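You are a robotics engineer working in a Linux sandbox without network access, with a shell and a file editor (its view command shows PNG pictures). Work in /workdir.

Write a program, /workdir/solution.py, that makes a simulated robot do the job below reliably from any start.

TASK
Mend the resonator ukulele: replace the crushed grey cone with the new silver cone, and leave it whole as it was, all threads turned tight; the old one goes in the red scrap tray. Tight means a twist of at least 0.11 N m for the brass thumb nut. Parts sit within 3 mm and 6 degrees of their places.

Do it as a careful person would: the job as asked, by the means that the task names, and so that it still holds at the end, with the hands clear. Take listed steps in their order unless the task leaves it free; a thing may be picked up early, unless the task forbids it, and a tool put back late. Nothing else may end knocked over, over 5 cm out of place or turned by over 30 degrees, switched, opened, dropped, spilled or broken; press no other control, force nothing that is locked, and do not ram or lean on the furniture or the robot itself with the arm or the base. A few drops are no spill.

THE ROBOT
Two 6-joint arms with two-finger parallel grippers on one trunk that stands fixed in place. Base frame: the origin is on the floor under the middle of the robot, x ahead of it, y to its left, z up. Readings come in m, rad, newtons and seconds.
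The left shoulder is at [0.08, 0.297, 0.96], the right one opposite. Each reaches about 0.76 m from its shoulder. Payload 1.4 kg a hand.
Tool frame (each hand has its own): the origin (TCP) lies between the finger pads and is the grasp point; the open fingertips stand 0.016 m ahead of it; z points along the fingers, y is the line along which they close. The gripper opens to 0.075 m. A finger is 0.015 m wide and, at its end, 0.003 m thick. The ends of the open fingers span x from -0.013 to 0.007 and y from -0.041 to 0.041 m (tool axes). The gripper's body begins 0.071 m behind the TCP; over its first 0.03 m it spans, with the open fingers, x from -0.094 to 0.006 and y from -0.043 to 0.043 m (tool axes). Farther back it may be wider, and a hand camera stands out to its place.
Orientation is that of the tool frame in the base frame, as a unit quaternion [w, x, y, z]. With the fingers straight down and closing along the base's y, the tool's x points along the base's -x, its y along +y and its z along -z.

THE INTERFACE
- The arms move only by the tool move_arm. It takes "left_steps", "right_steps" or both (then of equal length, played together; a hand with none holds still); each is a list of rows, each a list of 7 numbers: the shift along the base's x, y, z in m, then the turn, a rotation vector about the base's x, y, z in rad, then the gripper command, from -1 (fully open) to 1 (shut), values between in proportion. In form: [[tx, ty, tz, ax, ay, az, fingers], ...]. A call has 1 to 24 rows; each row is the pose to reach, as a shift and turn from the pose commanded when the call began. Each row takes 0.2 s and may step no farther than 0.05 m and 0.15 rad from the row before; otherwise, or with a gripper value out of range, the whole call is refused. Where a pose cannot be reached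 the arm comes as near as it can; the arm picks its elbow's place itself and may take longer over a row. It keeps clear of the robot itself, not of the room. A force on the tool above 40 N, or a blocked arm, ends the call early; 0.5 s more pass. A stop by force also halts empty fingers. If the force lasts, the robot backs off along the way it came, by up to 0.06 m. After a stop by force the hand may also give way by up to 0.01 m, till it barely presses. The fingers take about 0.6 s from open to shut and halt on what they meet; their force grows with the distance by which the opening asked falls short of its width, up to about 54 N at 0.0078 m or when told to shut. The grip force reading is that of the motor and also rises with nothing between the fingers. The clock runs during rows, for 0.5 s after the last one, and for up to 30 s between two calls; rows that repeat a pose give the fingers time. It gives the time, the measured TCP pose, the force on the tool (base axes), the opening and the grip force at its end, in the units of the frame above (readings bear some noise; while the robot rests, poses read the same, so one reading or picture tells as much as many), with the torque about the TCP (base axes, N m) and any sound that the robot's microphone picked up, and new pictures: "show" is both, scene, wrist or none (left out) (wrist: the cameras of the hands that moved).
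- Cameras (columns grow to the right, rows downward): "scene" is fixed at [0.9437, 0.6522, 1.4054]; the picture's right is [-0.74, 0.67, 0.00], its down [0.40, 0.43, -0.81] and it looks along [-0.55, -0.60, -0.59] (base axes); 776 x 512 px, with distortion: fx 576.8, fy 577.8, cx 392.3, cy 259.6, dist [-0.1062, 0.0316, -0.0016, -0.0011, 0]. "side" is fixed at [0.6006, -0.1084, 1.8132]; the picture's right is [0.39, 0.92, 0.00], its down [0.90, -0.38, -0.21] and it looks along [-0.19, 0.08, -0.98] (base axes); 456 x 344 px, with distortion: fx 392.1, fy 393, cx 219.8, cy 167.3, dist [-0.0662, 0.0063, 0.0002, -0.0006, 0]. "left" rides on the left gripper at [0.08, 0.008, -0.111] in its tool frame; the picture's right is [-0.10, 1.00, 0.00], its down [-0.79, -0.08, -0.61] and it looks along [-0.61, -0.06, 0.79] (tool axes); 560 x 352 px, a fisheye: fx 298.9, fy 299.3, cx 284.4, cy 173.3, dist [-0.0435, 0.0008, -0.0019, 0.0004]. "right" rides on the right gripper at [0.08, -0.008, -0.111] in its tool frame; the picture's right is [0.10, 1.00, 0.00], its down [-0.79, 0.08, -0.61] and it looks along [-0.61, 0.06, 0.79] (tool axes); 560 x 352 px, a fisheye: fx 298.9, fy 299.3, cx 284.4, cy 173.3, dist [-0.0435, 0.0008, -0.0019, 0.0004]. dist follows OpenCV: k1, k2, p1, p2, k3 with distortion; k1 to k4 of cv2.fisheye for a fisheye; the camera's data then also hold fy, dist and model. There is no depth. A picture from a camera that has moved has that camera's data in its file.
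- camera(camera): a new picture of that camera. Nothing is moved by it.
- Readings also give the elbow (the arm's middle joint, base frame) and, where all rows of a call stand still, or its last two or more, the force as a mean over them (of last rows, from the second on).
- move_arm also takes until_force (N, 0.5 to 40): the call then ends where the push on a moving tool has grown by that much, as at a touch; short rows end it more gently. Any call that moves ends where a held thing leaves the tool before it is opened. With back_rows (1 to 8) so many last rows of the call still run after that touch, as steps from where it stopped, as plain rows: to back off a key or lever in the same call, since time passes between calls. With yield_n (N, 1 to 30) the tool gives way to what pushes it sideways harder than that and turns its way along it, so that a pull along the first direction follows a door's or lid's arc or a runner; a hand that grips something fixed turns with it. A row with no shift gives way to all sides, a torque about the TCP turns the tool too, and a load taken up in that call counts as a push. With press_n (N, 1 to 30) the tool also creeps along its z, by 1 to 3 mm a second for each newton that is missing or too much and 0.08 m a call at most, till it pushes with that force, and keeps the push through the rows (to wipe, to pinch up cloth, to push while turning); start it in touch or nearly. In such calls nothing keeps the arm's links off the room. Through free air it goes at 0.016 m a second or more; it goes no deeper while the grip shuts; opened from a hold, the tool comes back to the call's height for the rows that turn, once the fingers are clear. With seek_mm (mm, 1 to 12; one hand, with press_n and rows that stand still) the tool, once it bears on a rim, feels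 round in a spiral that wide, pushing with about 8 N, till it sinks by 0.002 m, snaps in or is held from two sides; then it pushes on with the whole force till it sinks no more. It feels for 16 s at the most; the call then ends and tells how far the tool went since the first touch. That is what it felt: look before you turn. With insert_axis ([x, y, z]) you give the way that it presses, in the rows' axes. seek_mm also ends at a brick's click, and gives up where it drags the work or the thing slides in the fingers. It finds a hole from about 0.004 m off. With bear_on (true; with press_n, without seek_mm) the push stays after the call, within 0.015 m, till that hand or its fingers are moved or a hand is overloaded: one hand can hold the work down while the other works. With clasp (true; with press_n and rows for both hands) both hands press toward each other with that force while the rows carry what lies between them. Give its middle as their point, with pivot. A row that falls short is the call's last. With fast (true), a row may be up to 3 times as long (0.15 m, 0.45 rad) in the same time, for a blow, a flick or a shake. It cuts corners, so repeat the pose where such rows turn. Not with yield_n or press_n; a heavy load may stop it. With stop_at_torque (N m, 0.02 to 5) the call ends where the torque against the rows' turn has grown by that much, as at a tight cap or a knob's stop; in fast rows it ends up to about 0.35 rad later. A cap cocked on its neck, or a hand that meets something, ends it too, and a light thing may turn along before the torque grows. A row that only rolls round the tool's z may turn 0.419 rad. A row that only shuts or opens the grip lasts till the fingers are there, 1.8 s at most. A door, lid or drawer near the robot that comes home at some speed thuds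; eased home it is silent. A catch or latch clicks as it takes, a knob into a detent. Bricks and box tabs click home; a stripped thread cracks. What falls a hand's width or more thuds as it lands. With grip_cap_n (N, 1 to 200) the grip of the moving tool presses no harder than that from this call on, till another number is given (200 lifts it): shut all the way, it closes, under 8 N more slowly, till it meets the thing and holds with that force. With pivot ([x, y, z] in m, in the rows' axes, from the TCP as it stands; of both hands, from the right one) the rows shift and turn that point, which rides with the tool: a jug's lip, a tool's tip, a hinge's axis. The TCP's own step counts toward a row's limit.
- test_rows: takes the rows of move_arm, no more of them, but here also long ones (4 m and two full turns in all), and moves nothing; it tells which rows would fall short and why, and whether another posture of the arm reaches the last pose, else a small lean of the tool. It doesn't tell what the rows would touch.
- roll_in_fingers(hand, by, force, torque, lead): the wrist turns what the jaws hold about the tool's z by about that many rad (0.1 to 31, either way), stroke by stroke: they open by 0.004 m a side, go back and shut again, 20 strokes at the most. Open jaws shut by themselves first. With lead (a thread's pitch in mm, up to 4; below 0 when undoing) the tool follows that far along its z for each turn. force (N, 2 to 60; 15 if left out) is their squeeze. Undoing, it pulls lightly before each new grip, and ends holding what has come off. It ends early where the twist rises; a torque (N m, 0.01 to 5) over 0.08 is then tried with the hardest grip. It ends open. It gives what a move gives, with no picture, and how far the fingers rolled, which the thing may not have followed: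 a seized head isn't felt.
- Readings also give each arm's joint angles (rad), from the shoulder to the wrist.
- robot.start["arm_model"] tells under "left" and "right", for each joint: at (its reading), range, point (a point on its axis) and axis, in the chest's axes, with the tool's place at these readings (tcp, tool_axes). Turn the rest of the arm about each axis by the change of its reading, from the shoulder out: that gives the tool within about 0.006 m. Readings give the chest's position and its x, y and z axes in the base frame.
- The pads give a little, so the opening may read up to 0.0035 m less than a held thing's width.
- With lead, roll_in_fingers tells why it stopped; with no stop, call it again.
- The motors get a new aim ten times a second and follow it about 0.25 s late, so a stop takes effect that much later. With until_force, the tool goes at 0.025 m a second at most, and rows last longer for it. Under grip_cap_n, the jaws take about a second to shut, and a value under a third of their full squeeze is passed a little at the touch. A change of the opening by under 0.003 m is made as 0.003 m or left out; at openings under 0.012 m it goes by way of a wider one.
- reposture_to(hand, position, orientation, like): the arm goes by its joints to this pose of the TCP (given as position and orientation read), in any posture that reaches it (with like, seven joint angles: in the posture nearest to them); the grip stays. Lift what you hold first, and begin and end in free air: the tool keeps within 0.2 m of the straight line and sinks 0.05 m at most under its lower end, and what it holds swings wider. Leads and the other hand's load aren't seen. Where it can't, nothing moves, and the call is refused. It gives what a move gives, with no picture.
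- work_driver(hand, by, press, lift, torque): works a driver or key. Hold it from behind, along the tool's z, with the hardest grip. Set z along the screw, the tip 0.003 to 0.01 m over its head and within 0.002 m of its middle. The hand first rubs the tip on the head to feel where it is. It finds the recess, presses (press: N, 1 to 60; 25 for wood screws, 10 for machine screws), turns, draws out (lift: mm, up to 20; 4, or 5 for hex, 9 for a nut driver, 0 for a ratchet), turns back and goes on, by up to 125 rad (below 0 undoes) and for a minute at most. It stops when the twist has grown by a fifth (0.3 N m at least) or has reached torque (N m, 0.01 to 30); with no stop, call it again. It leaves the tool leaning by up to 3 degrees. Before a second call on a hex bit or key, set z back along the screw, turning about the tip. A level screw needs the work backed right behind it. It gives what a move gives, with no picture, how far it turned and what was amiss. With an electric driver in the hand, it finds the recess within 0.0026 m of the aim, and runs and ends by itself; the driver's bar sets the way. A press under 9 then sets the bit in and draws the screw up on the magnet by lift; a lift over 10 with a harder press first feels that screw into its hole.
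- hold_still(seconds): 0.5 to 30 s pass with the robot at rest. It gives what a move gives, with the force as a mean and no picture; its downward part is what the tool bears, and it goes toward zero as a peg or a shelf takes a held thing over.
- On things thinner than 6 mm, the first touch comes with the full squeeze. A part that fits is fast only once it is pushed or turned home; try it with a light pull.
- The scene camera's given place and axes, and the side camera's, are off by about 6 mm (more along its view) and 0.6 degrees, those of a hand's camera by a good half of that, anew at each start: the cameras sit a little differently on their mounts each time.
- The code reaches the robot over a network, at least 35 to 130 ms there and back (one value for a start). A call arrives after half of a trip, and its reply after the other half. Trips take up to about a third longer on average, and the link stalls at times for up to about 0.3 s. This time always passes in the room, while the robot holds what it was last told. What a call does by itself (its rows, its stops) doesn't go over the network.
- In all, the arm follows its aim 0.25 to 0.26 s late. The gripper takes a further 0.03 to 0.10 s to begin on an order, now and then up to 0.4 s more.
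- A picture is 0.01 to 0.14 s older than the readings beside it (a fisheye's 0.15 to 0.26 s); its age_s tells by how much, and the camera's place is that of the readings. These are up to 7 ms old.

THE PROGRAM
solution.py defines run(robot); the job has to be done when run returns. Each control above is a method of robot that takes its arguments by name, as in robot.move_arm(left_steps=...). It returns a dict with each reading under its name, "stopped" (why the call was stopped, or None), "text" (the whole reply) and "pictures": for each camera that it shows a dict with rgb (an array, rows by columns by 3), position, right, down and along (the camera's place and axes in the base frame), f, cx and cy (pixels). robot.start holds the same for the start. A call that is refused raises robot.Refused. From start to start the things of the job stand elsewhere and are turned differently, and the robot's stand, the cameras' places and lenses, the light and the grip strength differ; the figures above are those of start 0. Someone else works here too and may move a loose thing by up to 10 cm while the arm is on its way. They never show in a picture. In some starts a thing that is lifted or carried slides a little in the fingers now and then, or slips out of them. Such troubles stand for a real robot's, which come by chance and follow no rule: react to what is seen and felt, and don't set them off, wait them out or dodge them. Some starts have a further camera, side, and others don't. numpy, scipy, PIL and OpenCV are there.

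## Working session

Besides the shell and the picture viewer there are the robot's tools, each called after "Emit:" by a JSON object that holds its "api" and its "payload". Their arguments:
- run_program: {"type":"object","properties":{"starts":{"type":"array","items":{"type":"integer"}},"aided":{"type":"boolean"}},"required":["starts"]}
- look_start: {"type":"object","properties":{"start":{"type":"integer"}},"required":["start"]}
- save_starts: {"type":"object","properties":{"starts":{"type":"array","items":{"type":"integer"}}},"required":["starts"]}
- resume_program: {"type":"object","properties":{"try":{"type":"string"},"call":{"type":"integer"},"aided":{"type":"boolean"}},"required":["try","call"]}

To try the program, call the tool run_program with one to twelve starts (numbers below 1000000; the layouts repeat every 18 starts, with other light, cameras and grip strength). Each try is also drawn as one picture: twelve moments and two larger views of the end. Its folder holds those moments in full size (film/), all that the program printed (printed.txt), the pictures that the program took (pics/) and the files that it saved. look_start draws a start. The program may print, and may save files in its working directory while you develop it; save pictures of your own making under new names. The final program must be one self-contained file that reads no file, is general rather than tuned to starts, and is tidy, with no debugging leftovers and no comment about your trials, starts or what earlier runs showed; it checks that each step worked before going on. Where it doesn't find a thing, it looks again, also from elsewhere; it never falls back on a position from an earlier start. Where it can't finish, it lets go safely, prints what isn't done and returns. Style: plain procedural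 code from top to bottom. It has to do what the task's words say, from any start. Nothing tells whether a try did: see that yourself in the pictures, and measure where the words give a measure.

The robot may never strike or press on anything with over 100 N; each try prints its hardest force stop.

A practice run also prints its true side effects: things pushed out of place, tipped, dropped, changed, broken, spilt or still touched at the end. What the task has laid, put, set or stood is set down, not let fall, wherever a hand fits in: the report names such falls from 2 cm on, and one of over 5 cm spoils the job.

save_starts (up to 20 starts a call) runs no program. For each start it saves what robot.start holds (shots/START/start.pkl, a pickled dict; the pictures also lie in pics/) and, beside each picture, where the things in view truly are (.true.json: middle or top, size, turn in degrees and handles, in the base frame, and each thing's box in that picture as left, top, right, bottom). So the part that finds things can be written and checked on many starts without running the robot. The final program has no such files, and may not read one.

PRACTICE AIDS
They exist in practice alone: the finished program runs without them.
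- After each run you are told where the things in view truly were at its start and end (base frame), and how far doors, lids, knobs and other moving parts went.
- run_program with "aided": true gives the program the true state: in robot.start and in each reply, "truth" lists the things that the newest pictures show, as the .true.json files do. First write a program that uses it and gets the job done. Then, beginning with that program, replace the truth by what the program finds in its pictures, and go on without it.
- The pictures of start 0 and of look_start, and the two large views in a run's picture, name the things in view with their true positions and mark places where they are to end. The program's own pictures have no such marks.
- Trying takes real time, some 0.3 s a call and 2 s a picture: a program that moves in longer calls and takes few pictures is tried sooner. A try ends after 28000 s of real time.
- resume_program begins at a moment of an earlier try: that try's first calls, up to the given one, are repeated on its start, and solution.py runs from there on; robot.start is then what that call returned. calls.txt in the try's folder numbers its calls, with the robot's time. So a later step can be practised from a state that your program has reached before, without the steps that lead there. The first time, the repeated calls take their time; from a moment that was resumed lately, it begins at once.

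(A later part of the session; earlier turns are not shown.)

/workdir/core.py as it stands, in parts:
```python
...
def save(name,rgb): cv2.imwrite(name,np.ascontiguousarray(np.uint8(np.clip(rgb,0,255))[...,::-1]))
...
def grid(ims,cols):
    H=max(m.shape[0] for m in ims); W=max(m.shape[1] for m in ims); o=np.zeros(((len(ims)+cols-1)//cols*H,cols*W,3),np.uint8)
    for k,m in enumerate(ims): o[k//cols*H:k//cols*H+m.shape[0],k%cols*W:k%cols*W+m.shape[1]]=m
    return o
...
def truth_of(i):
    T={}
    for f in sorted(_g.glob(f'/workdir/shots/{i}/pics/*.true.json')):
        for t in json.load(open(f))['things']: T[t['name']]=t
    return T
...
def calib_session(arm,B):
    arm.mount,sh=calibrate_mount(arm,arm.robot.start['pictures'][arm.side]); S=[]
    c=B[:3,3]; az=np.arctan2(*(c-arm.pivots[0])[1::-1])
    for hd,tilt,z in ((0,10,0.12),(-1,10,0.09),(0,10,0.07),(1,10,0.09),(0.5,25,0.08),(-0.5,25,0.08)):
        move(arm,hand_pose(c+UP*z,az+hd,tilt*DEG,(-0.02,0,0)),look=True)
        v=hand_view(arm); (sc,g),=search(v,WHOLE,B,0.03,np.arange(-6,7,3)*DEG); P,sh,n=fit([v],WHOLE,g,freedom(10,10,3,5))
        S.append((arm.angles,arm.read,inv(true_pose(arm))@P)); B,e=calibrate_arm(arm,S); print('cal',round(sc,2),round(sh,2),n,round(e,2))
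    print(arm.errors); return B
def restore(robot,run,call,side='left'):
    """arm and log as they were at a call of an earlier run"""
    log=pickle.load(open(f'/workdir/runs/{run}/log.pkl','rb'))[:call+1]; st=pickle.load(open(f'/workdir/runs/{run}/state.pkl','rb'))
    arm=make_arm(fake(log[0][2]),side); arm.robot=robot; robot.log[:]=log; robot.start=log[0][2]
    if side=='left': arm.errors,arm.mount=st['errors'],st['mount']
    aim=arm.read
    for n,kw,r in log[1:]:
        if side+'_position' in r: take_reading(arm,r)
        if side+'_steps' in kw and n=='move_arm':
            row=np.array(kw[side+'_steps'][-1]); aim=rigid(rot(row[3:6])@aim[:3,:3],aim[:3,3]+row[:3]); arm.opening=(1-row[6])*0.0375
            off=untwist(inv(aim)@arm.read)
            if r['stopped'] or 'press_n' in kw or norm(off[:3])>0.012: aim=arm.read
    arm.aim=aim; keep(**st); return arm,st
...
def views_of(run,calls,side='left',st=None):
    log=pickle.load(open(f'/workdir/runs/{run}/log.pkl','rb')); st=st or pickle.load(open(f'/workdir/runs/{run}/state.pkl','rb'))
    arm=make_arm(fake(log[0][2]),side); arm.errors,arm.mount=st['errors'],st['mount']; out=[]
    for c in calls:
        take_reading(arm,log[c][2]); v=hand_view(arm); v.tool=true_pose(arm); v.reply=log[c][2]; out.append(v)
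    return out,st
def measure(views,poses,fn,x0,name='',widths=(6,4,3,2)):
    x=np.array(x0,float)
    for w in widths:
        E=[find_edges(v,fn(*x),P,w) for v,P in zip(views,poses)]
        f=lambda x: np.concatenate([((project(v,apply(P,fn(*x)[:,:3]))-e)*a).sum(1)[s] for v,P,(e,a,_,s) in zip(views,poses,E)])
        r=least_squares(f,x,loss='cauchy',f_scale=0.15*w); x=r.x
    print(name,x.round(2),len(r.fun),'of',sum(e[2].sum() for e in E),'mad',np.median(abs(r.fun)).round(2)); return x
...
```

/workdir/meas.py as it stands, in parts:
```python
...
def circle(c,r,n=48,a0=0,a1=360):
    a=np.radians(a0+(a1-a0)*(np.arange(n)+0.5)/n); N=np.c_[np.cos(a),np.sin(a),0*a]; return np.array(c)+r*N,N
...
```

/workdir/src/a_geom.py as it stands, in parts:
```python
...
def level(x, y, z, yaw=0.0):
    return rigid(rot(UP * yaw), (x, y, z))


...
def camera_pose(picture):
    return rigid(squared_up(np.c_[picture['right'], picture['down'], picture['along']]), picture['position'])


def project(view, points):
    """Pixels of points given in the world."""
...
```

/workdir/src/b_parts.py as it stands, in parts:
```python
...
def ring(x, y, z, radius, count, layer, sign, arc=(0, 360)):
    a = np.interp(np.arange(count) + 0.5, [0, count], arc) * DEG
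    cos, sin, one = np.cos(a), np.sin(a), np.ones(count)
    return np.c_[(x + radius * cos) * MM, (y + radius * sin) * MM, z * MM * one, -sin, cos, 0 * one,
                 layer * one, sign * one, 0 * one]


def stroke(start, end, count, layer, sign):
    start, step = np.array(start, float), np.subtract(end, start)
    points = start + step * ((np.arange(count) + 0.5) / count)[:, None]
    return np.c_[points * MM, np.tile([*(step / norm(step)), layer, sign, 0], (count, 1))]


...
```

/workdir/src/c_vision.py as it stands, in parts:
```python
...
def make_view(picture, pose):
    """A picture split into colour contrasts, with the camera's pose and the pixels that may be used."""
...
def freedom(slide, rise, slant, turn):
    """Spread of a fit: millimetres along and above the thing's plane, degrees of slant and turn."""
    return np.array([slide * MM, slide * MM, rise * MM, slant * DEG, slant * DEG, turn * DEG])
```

```bash
cd /workdir && cat > t23.py <<'E'
from core import *
import sys
run=sys.argv[1]; log=pickle.load(open(f'runs/{run}/log.pkl','rb'))
if len(sys.argv)==2:
    print([(i,list(r['pictures'])) for i,(n,kw,r) in enumerate(log) if r.get('pictures') and i>100])
else:
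    ims=[]
    for c in map(int,sys.argv[2:]):
        for n,p in log[c][2]['pictures'].items():
            im=p['rgb'].copy(); cv2.putText(im,str(c),(5,20),0,0.6,(255,0,255),2); ims.append(im)
    save('v/a.png',grid(ims,3))
E
python3 t23.py 012_start10; cat runs/012_start10/solution.py; cat runs/012_start10/printed.txt | cut -c1-200; cat runs/011_start10/solution.py
```

```text
[(101, ['left']), (102, ['left']), (103, ['left']), (104, ['left']), (105, ['left']), (106, ['left']), (107, ['left']), (108, ['left']), (109, ['left']), (112, ['left']), (113, ['left']), (115, ['left']), (116, ['left']), (117, ['left']), (119, ['left']), (120, ['left']), (122, ['left']), (124, ['left']), (125, ['left']), (127, ['left']), (128, ['left']), (129, ['left']), (130, ['left']), (131, ['left']), (132, ['left']), (133, ['left']), (135, ['left']), (137, ['left']), (138, ['left']), (139, ['left']), (141, ['left']), (143, ['left']), (145, ['left']), (146, ['left']), (148, ['left']), (149, ['left']), (150, ['left']), (151, ['left']), (153, ['left']), (154, ['left']), (157, ['left']), (159, ['left']), (161, ['left']), (163, ['left']), (164, ['left']), (167, ['left']), (169, ['left']), (172, ['left']), (174, ['left']), (176, ['left']), (178, ['left']), (179, ['left']), (182, ['left']), (184, ['left'])]
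import sys; sys.path.insert(0,'/workdir')
from core import *
def run(robot):
    robot=Rec(robot)
    try: go(robot)
    finally: robot.dump()
def go(robot):
    arm,st=restore(robot,'011_start10',149); B,held,yaw,Br=st['B'],st['held'],st['yaw'],st['Br']; F=freedom(3,2,0.4,1)
    T=lambda z: B@level(0,0,z,yaw)@inv(held)
    for z in (-0.014,-0.027):
        move(arm,T(z),step=0.003,look=True); say(arm); print(mmdeg(inv(B)@true_pose(arm)@held),brief(arm,'new'))
    play(arm,[arm.aim]*2,[0.04]*2); move(arm,T(0.01),look=True); B=fix(arm,BODY,B,F,'body'); print(brief(arm,'new'))
    hd=yaw_of(B)+np.pi/2; tilt=15*DEG; G=lambda z: pinch_pose(apply(B,UP*z),hd,tilt)
    move(arm,G(0.03),look=True); B=fix(arm,BODY,B,F,'body'); C=fix(arm,HUB,raised(B,-0.024),freedom(1.5,.2,.01,.01),'hub'); pin=inv(B)@C
    move(arm,G(0.06)); arm.opening=0.02
    K=lambda z: pinch_pose(apply(Br,UP*z),yaw_of(Br)+np.pi/2,tilt)
    move(arm,K(0.11)); move(arm,K(0.025),look=True); Br=fix(arm,BRIDGE,Br,freedom(3,2,.3,3),'bridge')
    exact(arm,K(0.0095)); Br=fix(arm,BRIDGE,Br,freedom(2,1,.3,2),'bridge')
    play(arm,[arm.aim]*3,[0.0]*3); held=inv(true_pose(arm))@Br
    move(arm,K(0.025),look=True); held=inv(true_pose(arm))@fix(arm,BRIDGE,true_pose(arm)@held,freedom(2,1,2,2),'held'); print(mmdeg(held),brief(arm,'bridge'))
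    move(arm,K(0.11)); 
    for z in (0.05,0.022):
        move(arm,raised(B,z)@inv(held),look=True); v=hand_view(arm); H=fix(arm,BRIDGE,true_pose(arm)@held,freedom(1,.5,1,1),'held',v=v); hide(v,disc_pts(H,23,0,16)); B=fix(arm,BODY,B,F,'body',v=v)
    st.update(B=B,held=held,pin=pin); keep(**st); print('bridge hover',N(arm))
    seat(arm,raised(B@pin,0.031),held,B,0.006,'bridge','bridge')
    play(arm,[arm.aim]*2,[0.02]*2); move(arm,G(0.04),look=True); B=fix(arm,BODY,B,F,'body'); fix(arm,BRIDGE,raised(B,0.007),freedom(2,2,2,3),'bridge'); print(brief(arm,'bridge'))
    # plate
    move(arm,G(0.065)); arm.opening=0.034
    Pl=level(0.548,0.2,TABLE,-101*DEG); K=lambda z: pinch_pose(apply(Pl,UP*z),yaw_of(Pl)+np.pi/2,tilt)
    move(arm,K(0.11)); move(arm,K(0.05),look=True); Pl=fix(arm,PLATE,Pl,freedom(3,3,1,3),'plate',0.015,np.arange(-4,5,2)*DEG)
    exact(arm,K(0.019)); Pl=fix(arm,PLATE,Pl,freedom(3,3,1,3),'plate')
    play(arm,[arm.aim]*3,[0.014]*3); held=inv(true_pose(arm))@Pl
    move(arm,K(0.035),look=True); held=inv(true_pose(arm))@fix(arm,PLATE,true_pose(arm)@held,freedom(2,2,2,2),'held'); print(brief(arm,'cover'))
    move(arm,K(0.122))
    for z in (0.04,0.018):
        move(arm,raised(B,z)@inv(held),look=True); v=hand_view(arm); H=fix(arm,PLATE,true_pose(arm)@held,freedom(1,1,1,1),'held',v=v); held=inv(true_pose(arm))@H
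        hide(v,disc_pts(H,95,0,1)); B=fix(arm,BODY,B,freedom(2,1,.3,.5),'body',v=v)
    st.update(B2=B,held2=held); keep(**st); print('plate hover',N(arm))
    seat(arm,B,held,B,0.010,'plate','cover')
    play(arm,[arm.aim]*2,[0.034]*2); move(arm,G(0.06),look=True); B=fix(arm,COVERED_BODY,B,F,'body'); print(brief(arm,'cover'),brief(arm,'body'))
    st.update(B3=B); keep(**st)
 #150 t 377.6 true [347.5 143.6 822.4] off [-0.7  0.5  1.8] F [-1.3, 0.2, 0.2] M [0.01, -0.01, -0.01] gap 0.0229 23.0  []
[ -0.75  -0.36 -12.17   0.26   0.11  25.72] [([0.356, 0.139, 0.803], -147.0, 0, 0.784)]
 #151 t 379.6 true [348.  143.5 811.4] off [-0.2  0.5  4. ] F [0.1, -0.3, 8.5] M [0.16, -0.04, 0.05] gap 0.0229 22.6  []
[ -0.5    0.13 -23.08   0.26  -0.06  25.71] [([0.357, 0.139, 0.792], -147.0, 0, 0.774)]
   fix body #153 t383 0.98 124 [ 0.47 -0.77  1.22  0.2   0.07  0.04]
[([0.357, 0.139, 0.792], -147.0, 0, 0.774)]
   fix body #154 t385 0.98 151 [ 0.07 -0.68  0.14  0.08  0.08 -0.  ]
   fix hub #154 t385 0.88 28 [-0.05  0.62 -0.01 -0.    0.   -0.  ]
   fix bridge #157 t390 0.89 74 [-0.19 -0.92 -0.6   0.09 -0.09  0.19]
   exact #159 t392 [-0.21  0.37 -0.39  0.2   0.3   0.18]
   fix bridge #159 t392 0.86 66 [-0.53  0.45 -0.81  0.12 -0.06  0.12]
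   fix held #161 t394 0.72 34 [ 0.83 -0.1  -0.09  1.1   0.22  0.01]
[   4.22   -0.11   26.78  120.21 -120.2   -14.42] [([0.504, 0.05, 0.76], -118.0, 0, 0.752)]
   fix held #163 t398 0.98 46 [ 0.07  0.32 -0.19  0.19 -0.22 -0.12]
   fix body #163 t398 1.0 143 [-1.15  1.51 -0.32  0.04 -0.08  0.3 ]
   fix held #164 t399 0.89 42 [ 0.02  0.28 -0.13  0.4   0.02 -0.2 ]
   fix body #164 t399 0.99 153 [ 0.02 -0.77 -0.26 -0.2   0.15 -0.05]
bridge hover #164 t399
   exact #166 t401 [-0.32 -0.32 -0.43 -0.04 -0.05 -0.14]
bridge over #166 t401 [ 0.27 -0.41  7.57  0.04 -0.05 -0.14]
bridge down #167 t402 [-0.01 -0.64 -1.15  0.04 -0.06 -0.03] [-1.2, 0.9, 9.0] [([0.356, 0.139, 0.813], -74.0, 1, 0.804)]
   fix body #169 t405 0.99 148 [ 1.01 -0.35  0.34  0.15  0.   -0.23]
   fix bridge #169 t405 0.93 77 [-0.92  0.83 -0.3   0.98 -0.51 -0.15]
[([0.356, 0.139, 0.813], -74.0, 0, 0.805)]
   fix plate #172 t409 0.95 352 [ 0.3  -0.23  0.64  0.06  0.29 -0.01]
   exact #174 t411 [-1.66  0.67 -1.18  0.04  0.06  0.29]
   fix plate #174 t411 0.89 308 [ 0.23 -0.26  0.07  0.07  0.02 -0.05]
   fix held #176 t414 0.9 322 [-0.42  0.16  0.15  0.02  0.11 -0.06]
[([0.552, 0.198, 0.768], -101.0, 1, 0.752)]
   fix held #178 t417 0.89 321 [-0.   -0.05  0.03  0.01 -0.02 -0.02]
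   fix body #178 t417 1.0 49 [-0.88  1.48  0.09 -0.05 -0.05  0.07]
   fix held #179 t419 0.9 323 [ 0.02 -0.08  0.07 -0.11  0.02 -0.  ]
   fix body #179 t419 1.0 68 [-0.22 -0.2   0.05 -0.03 -0.01 -0.09]
plate hover #179 t419
   exact #181 t420 [-0.85  0.12 -0.71  0.3   0.49 -0.18]
plate over #181 t420 [-0.56 -1.05 11.27 -0.39  0.43 -0.18]
plate down #182 t422 [-0.32 -0.55 -0.57 -0.39  0.28  0.05] [-1.3, 0.0, 8.7] [([0.356, 0.139, 0.813], -74.0, 0, 0.798)]
   fix body #184 t424 0.98 419 [ 0.68 -0.73  0.18  0.15  0.13 -0.19]
[([0.356, 0.139, 0.813], -74.0, 0, 0.798)] [([0.366, 0.102, 0.774], -74.0, 0, 0.74)]
import sys; sys.path.insert(0,'/workdir')
from core import *
def run(robot):
    robot=Rec(robot)
    try: go(robot)
    finally: robot.dump()
def go(robot):
    arm,st=restore(robot,'010_start10',109); robot.log.append(('camera',{},{'pictures':{}})); B=st['B']; F=freedom(3,2,0.4,1)
    # bridge
    hd=yaw_of(B)+np.pi/2; tilt=15*DEG; arm.opening=0.02
    move(arm,raised(true_pose(arm),0.06))
    G=lambda z: pinch_pose(apply(B,UP*z),hd,tilt)
    move(arm,G(0.06),look=True); B=fix(arm,BODY,B,F,'body')
    move(arm,G(0.03),look=True); B=fix(arm,BODY,B,F,'body')
    exact(arm,G(0.0165)); B=fix(arm,BODY,B,F,'body'); Br=fix(arm,BRIDGE,raised(B,0.007),freedom(2,.5,.5,3),'bridge')
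    play(arm,[arm.aim]*3,[0.0]*3,show='wrist'); say(arm,'grip'); held=inv(true_pose(arm))@Br
    move(arm,G(0.045),look=True); held=inv(true_pose(arm))@fix(arm,BRIDGE,true_pose(arm)@held,freedom(2,1,2,2),'held'); print(brief(arm,'bridge'),mmdeg(held))
    s=np.array([0.50,0.05,TABLE]); Q=level(*s,azim(arm,s)-np.pi/2)@inv(held)
    move(arm,raised(Q,0.1)); move(arm,raised(Q,0.015),look=True); move(arm,raised(Q,-0.001),look=True); say(arm); print(brief(arm,'bridge'))
    Br=true_pose(arm)@held; play(arm,[arm.aim]*2,[0.02]*2); move(arm,raised(Q,0.03),look=True); Br=fix(arm,BRIDGE,Br,freedom(2,1,.5,3),'parked'); print(brief(arm,'bridge'))
    move(arm,raised(Q,0.1)); st['Br']=Br
    # old cone
    hd=azim(arm,B[:3,3]); tilt=28*DEG; arm.opening=0.04
    move(arm,G(0.06),look=True); B=fix(arm,BODY,B,F,'body')
    move(arm,G(0.02),look=True); B=fix(arm,BODY,B,F,'body')
    exact(arm,G(-0.002)); B=fix(arm,BODY,B,F,'body')
    play(arm,[arm.aim]*3,[0.02]*3,show='wrist'); say(arm,'grip'); held=inv(true_pose(arm))@raised(B,-0.024)
    move(arm,G(0.03),step=0.006,look=True); say(arm); print(brief(arm,'crushed'))
    move(arm,G(0.06),look=True); held=inv(true_pose(arm))@fix(arm,CONE,true_pose(arm)@held,freedom(2,1,2,.01),'held'); print(brief(arm,'crushed'))
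    s=np.array([0.341,-0.192,0.744]); Q=pinch_pose(s+UP*0.022,azim(arm,s),tilt)
    move(arm,raised(Q,0.092),look=True); move(arm,raised(Q,0.015),look=True); move(arm,raised(Q,-0.001),look=True); say(arm); print(brief(arm,'crushed'))
    play(arm,[arm.aim]*2,[0.04]*2); move(arm,raised(Q,0.1),look=True); print(brief(arm,'crushed'))
    # new cone
    tilt=10*DEG; hd=azim(arm,B[:3,3]); move(arm,G(0.08)); move(arm,G(0.04),look=True); B=fix(arm,BODY,B,F,'body')
    C=level(0.314,0.394,TABLE); K=lambda z: pinch_pose(apply(C,UP*z),azim(arm,C[:3,3]),tilt)
    move(arm,K(0.12),look=True); C=fix(arm,CONE,C,freedom(3,2,.3,.01),'cone')
    move(arm,K(0.045),look=True); C=fix(arm,CONE,C,freedom(3,2,.3,.01),'cone')
    exact(arm,K(0.0225)); C=fix(arm,CONE,C,freedom(3,2,.3,.01),'cone')
    play(arm,[arm.aim]*3,[0.02]*3); say(arm,'grip'); held=inv(true_pose(arm))@C
    move(arm,K(0.04),look=True); held=inv(true_pose(arm))@fix(arm,CONE,true_pose(arm)@held,freedom(2,1,1,.01),'held'); print(brief(arm,'new'))
    move(arm,K(0.115))
    yaw=yaw_of(true_pose(arm)@held)+azim(arm,B[:3,3])-azim(arm,C[:3,3])-yaw_of(B)
    T=lambda z: B@level(0,0,z,yaw)@inv(held)
    for z in (0.03,0.012):
        move(arm,T(z),look=True); v=hand_view(arm); H=fix(arm,CONE,true_pose(arm)@held,freedom(1,.5,.5,.01),'held',v=v)
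        hide(v,disc_pts(H,76,0,1)); B=fix(arm,BODY,B,freedom(2,1,.3,.5),'body',v=v); print(mmdeg(inv(B)@H),brief(arm,'new'))
    st.update(B=B,held=held,yaw=yaw); keep(**st)
    exact(arm,T(0.003)); v=hand_view(arm); H=true_pose(arm)@held; hide(v,disc_pts(H,76,0,1)); B=fix(arm,BODY,B,freedom(2,1,.3,.5),'body',v=v); print(mmdeg(inv(B)@H))
    for z in (-0.004,-0.012,-0.025):
        move(arm,T(z),step=0.003,look=True); say(arm); H=fix(arm,CONE,true_pose(arm)@held,freedom(1,1,2,.01),'held'); print(mmdeg(inv(B)@H),brief(arm,'new'))
        if (inv(B)@H)[2,3]>z+0.004: break
```

```bash
cd /workdir && python3 t23.py 012_start10 101 128 133 135 154 169 172 178 179
```

```text
(no output)
```

View /workdir/v/a.png

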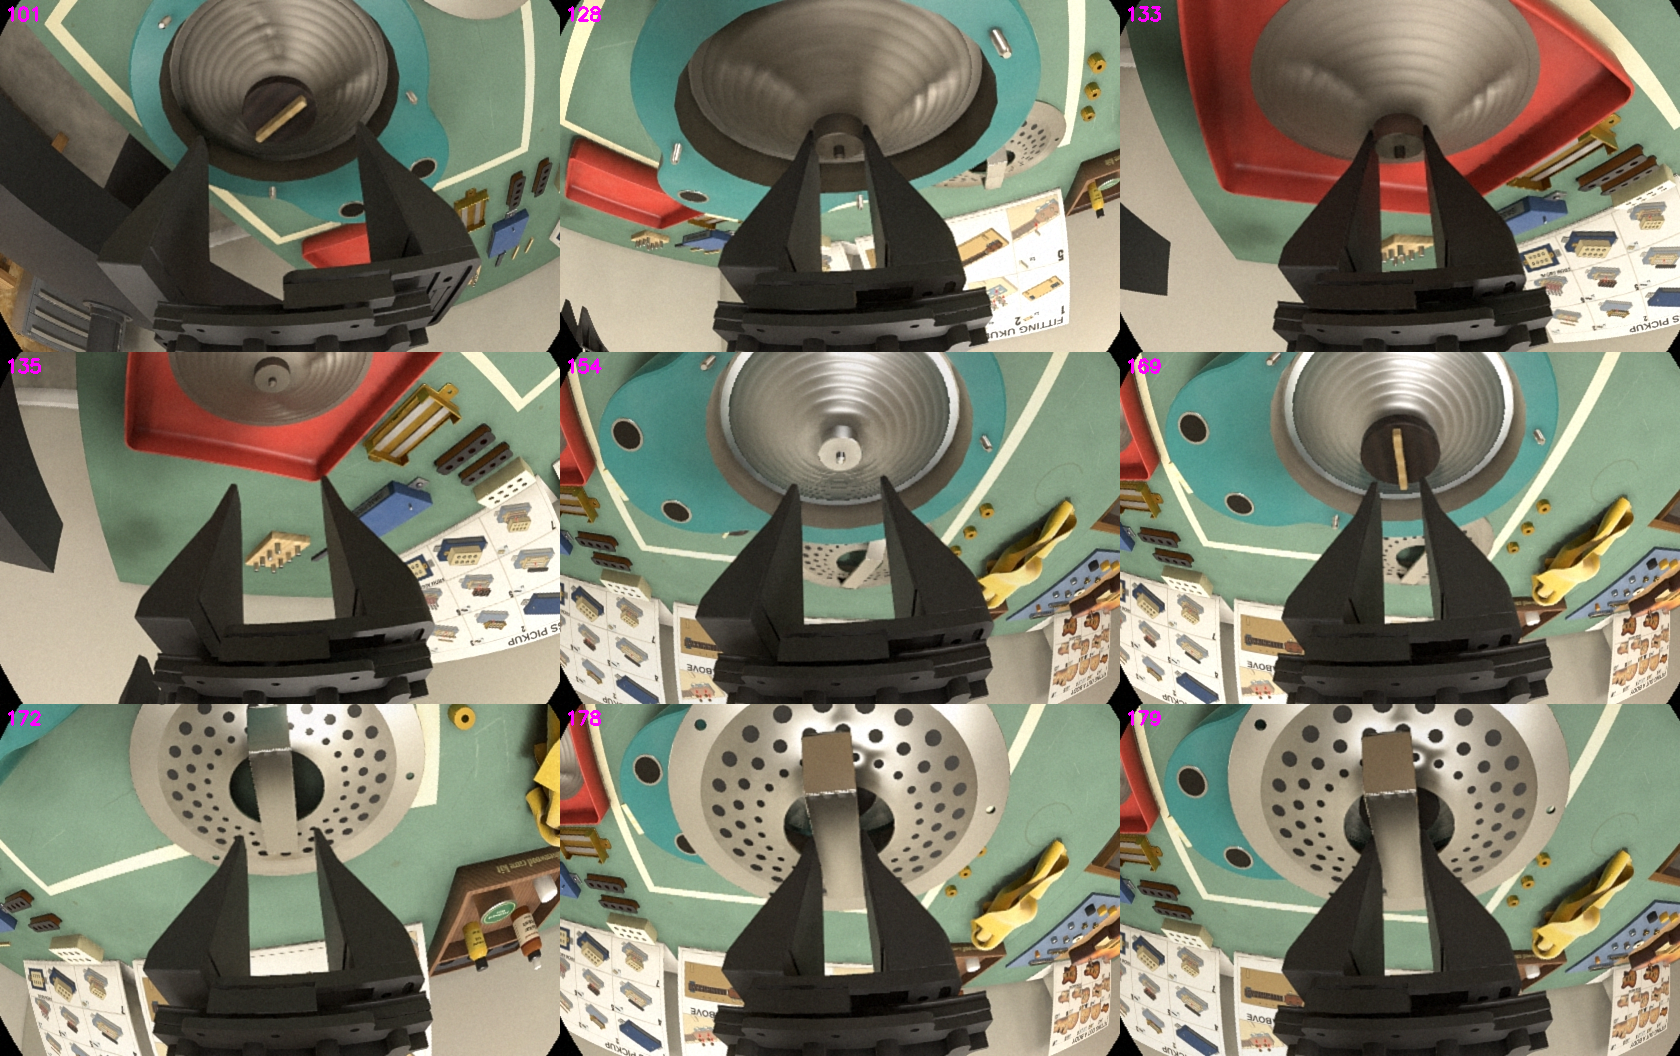

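```bash
cd /workdir && cat > t24.py <<'E'
from core import *
st=pickle.load(open('shots/0/start.pkl','rb')); p=st['pictures']['scene']; v=make_view(p,camera_pose(p))
def hit(u,z):
    r=least_squares(lambda x: project(v,np.r_[x,z])-u,[0.1,0]); return r.x
for z in (0.88,0.9,0.92):
    print(z,[hit(np.array(u),z) for u in ((326,119),(668,281),(739,220))])
f=hit(np.array((668,281)),0.9)
for z in (0.87,0.86,0.85): print(z,project(v,np.r_[f,z]))
for i in range(18):
    T=truth_of(i); c=np.array(T['new silver cone']['centre']); print(i,c,'%.3f'%norm(c[:2]-[0.06,0.3]),T['new silver cone']['tilt'],T['new silver cone']['foot_top_z'])
V,st=views_of('012_start10',[172,174,184],st=pickle.load(open('runs/012_start10/state.pkl','rb')))
V2,_=views_of('012_start10',[1+2,4,5,6,7],st=st) if False else ([],0)
Ps=[]
for v in V:
    g=level(0.548,0.2,TABLE,-101*DEG) if len(Ps)<2 else st['B3']
    Ps.append(fit([v],PLATE,g,freedom(3,3,1,3),widths=(6,4,3,2))[0])
for y0,y1 in ((-22,-14),(-14,-5),(-5,5),(5,14),(14,22)):
    measure(V,Ps,lambda w,z: np.vstack([stroke((w,y0,z),(w,y1,z),5,LIGHT,-1),stroke((-w,y1,z),(-w,y0,z),5,LIGHT,-1)]),[10,27.5],f'strap {y0}..{y1}')
measure(V[:2],Ps[:2],lambda r,R,z: np.vstack([ring(R*np.cos(a*DEG),R*np.sin(a*DEG),z,r,10,LIGHT,0) for a in (180,50,-50)]),[2.9,85,2],'holes',widths=(3,2,2))
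E
python3 t24.py
```

```text
0.88 [array([ 0.1933, -0.4014]), array([0.1862, 0.4398]), array([-0.0809,  0.4476])]
0.9 [array([ 0.2219, -0.3613]), array([0.2151, 0.4479]), array([-0.0419,  0.4554])]
0.92 [array([ 0.2505, -0.3212]), array([0.2439, 0.4559]), array([-0.0029,  0.4632])]
0.87 [662.3325 296.9603]
0.86 [660.4849 302.1336]
0.85 [658.6576 307.2356]
0 [0.528 0.403 0.758] 0.479 0 [0.74, 0.777]
1 [0.229 0.313 0.759] 0.169 1 [0.74, 0.779]
2 [0.311 0.325 0.758] 0.252 0 [0.74, 0.777]
3 [0.311 0.375 0.758] 0.262 0 [0.74, 0.777]
4 [0.49  0.363 0.759] 0.435 1 [0.74, 0.779]
5 [0.49  0.363 0.759] 0.435 1 [0.74, 0.779]
6 [0.267 0.285 0.759] 0.208 1 [0.74, 0.779]
7 [0.463 0.346 0.758] 0.406 0 [0.74, 0.777]
8 [0.34  0.413 0.759] 0.302 1 [0.74, 0.779]
9 [0.423 0.374 0.758] 0.370 0 [0.74, 0.777]
10 [0.325 0.389 0.758] 0.280 0 [0.74, 0.777]
11 [0.39  0.363 0.759] 0.336 1 [0.74, 0.779]
12 [0.238 0.243 0.759] 0.187 1 [0.74, 0.779]
13 [0.324 0.266 0.758] 0.266 0 [0.74, 0.777]
14 [0.49  0.363 0.759] 0.435 1 [0.74, 0.779]
15 [0.49  0.363 0.759] 0.435 1 [0.74, 0.779]
16 [0.256 0.408 0.758] 0.224 0 [0.74, 0.777]
17 [0.231 0.32  0.759] 0.172 1 [0.74, 0.779]
strap -22..-14 [10.11 27.65] 30 of 30 mad 0.26
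strap -14..-5 [10.12 26.79] 30 of 30 mad 0.21
strap -5..5 [10.08 28.07] 30 of 30 mad 0.18
strap 5..14 [ 9.91 29.43] 26 of 30 mad 0.27
strap 14..22 [ 9.87 28.56] 25 of 30 mad 0.21
holes [ 2.93 85.05  1.65] 38 of 38 mad 0.13
```

```bash
cd /workdir && cat > t25.py <<'E'
from core import *
ims=[]
for i,cam in ((1,'scene'),(17,'scene'),(9,'scene'),(4,'scene'),(12,'scene'),(0,'scene')):
    st=pickle.load(open(f'shots/{i}/start.pkl','rb')); p=st['pictures'][cam]; v=make_view(p,camera_pose(p)); im=np.uint8(255*(p['rgb']/255.)**0.6)
    for z in (0.86,0.81):
        for u in project(v,box(130,435,z*1000,20,0,0)[:,:3]+[0.03,0,0]): cv2.circle(im,tuple(int(x) for x in u),1,(255,0,255),-1)
    ims.append(im)
save('v/a.png',grid(ims,2))
E
python3 t25.py
```

```text
(no output)
```

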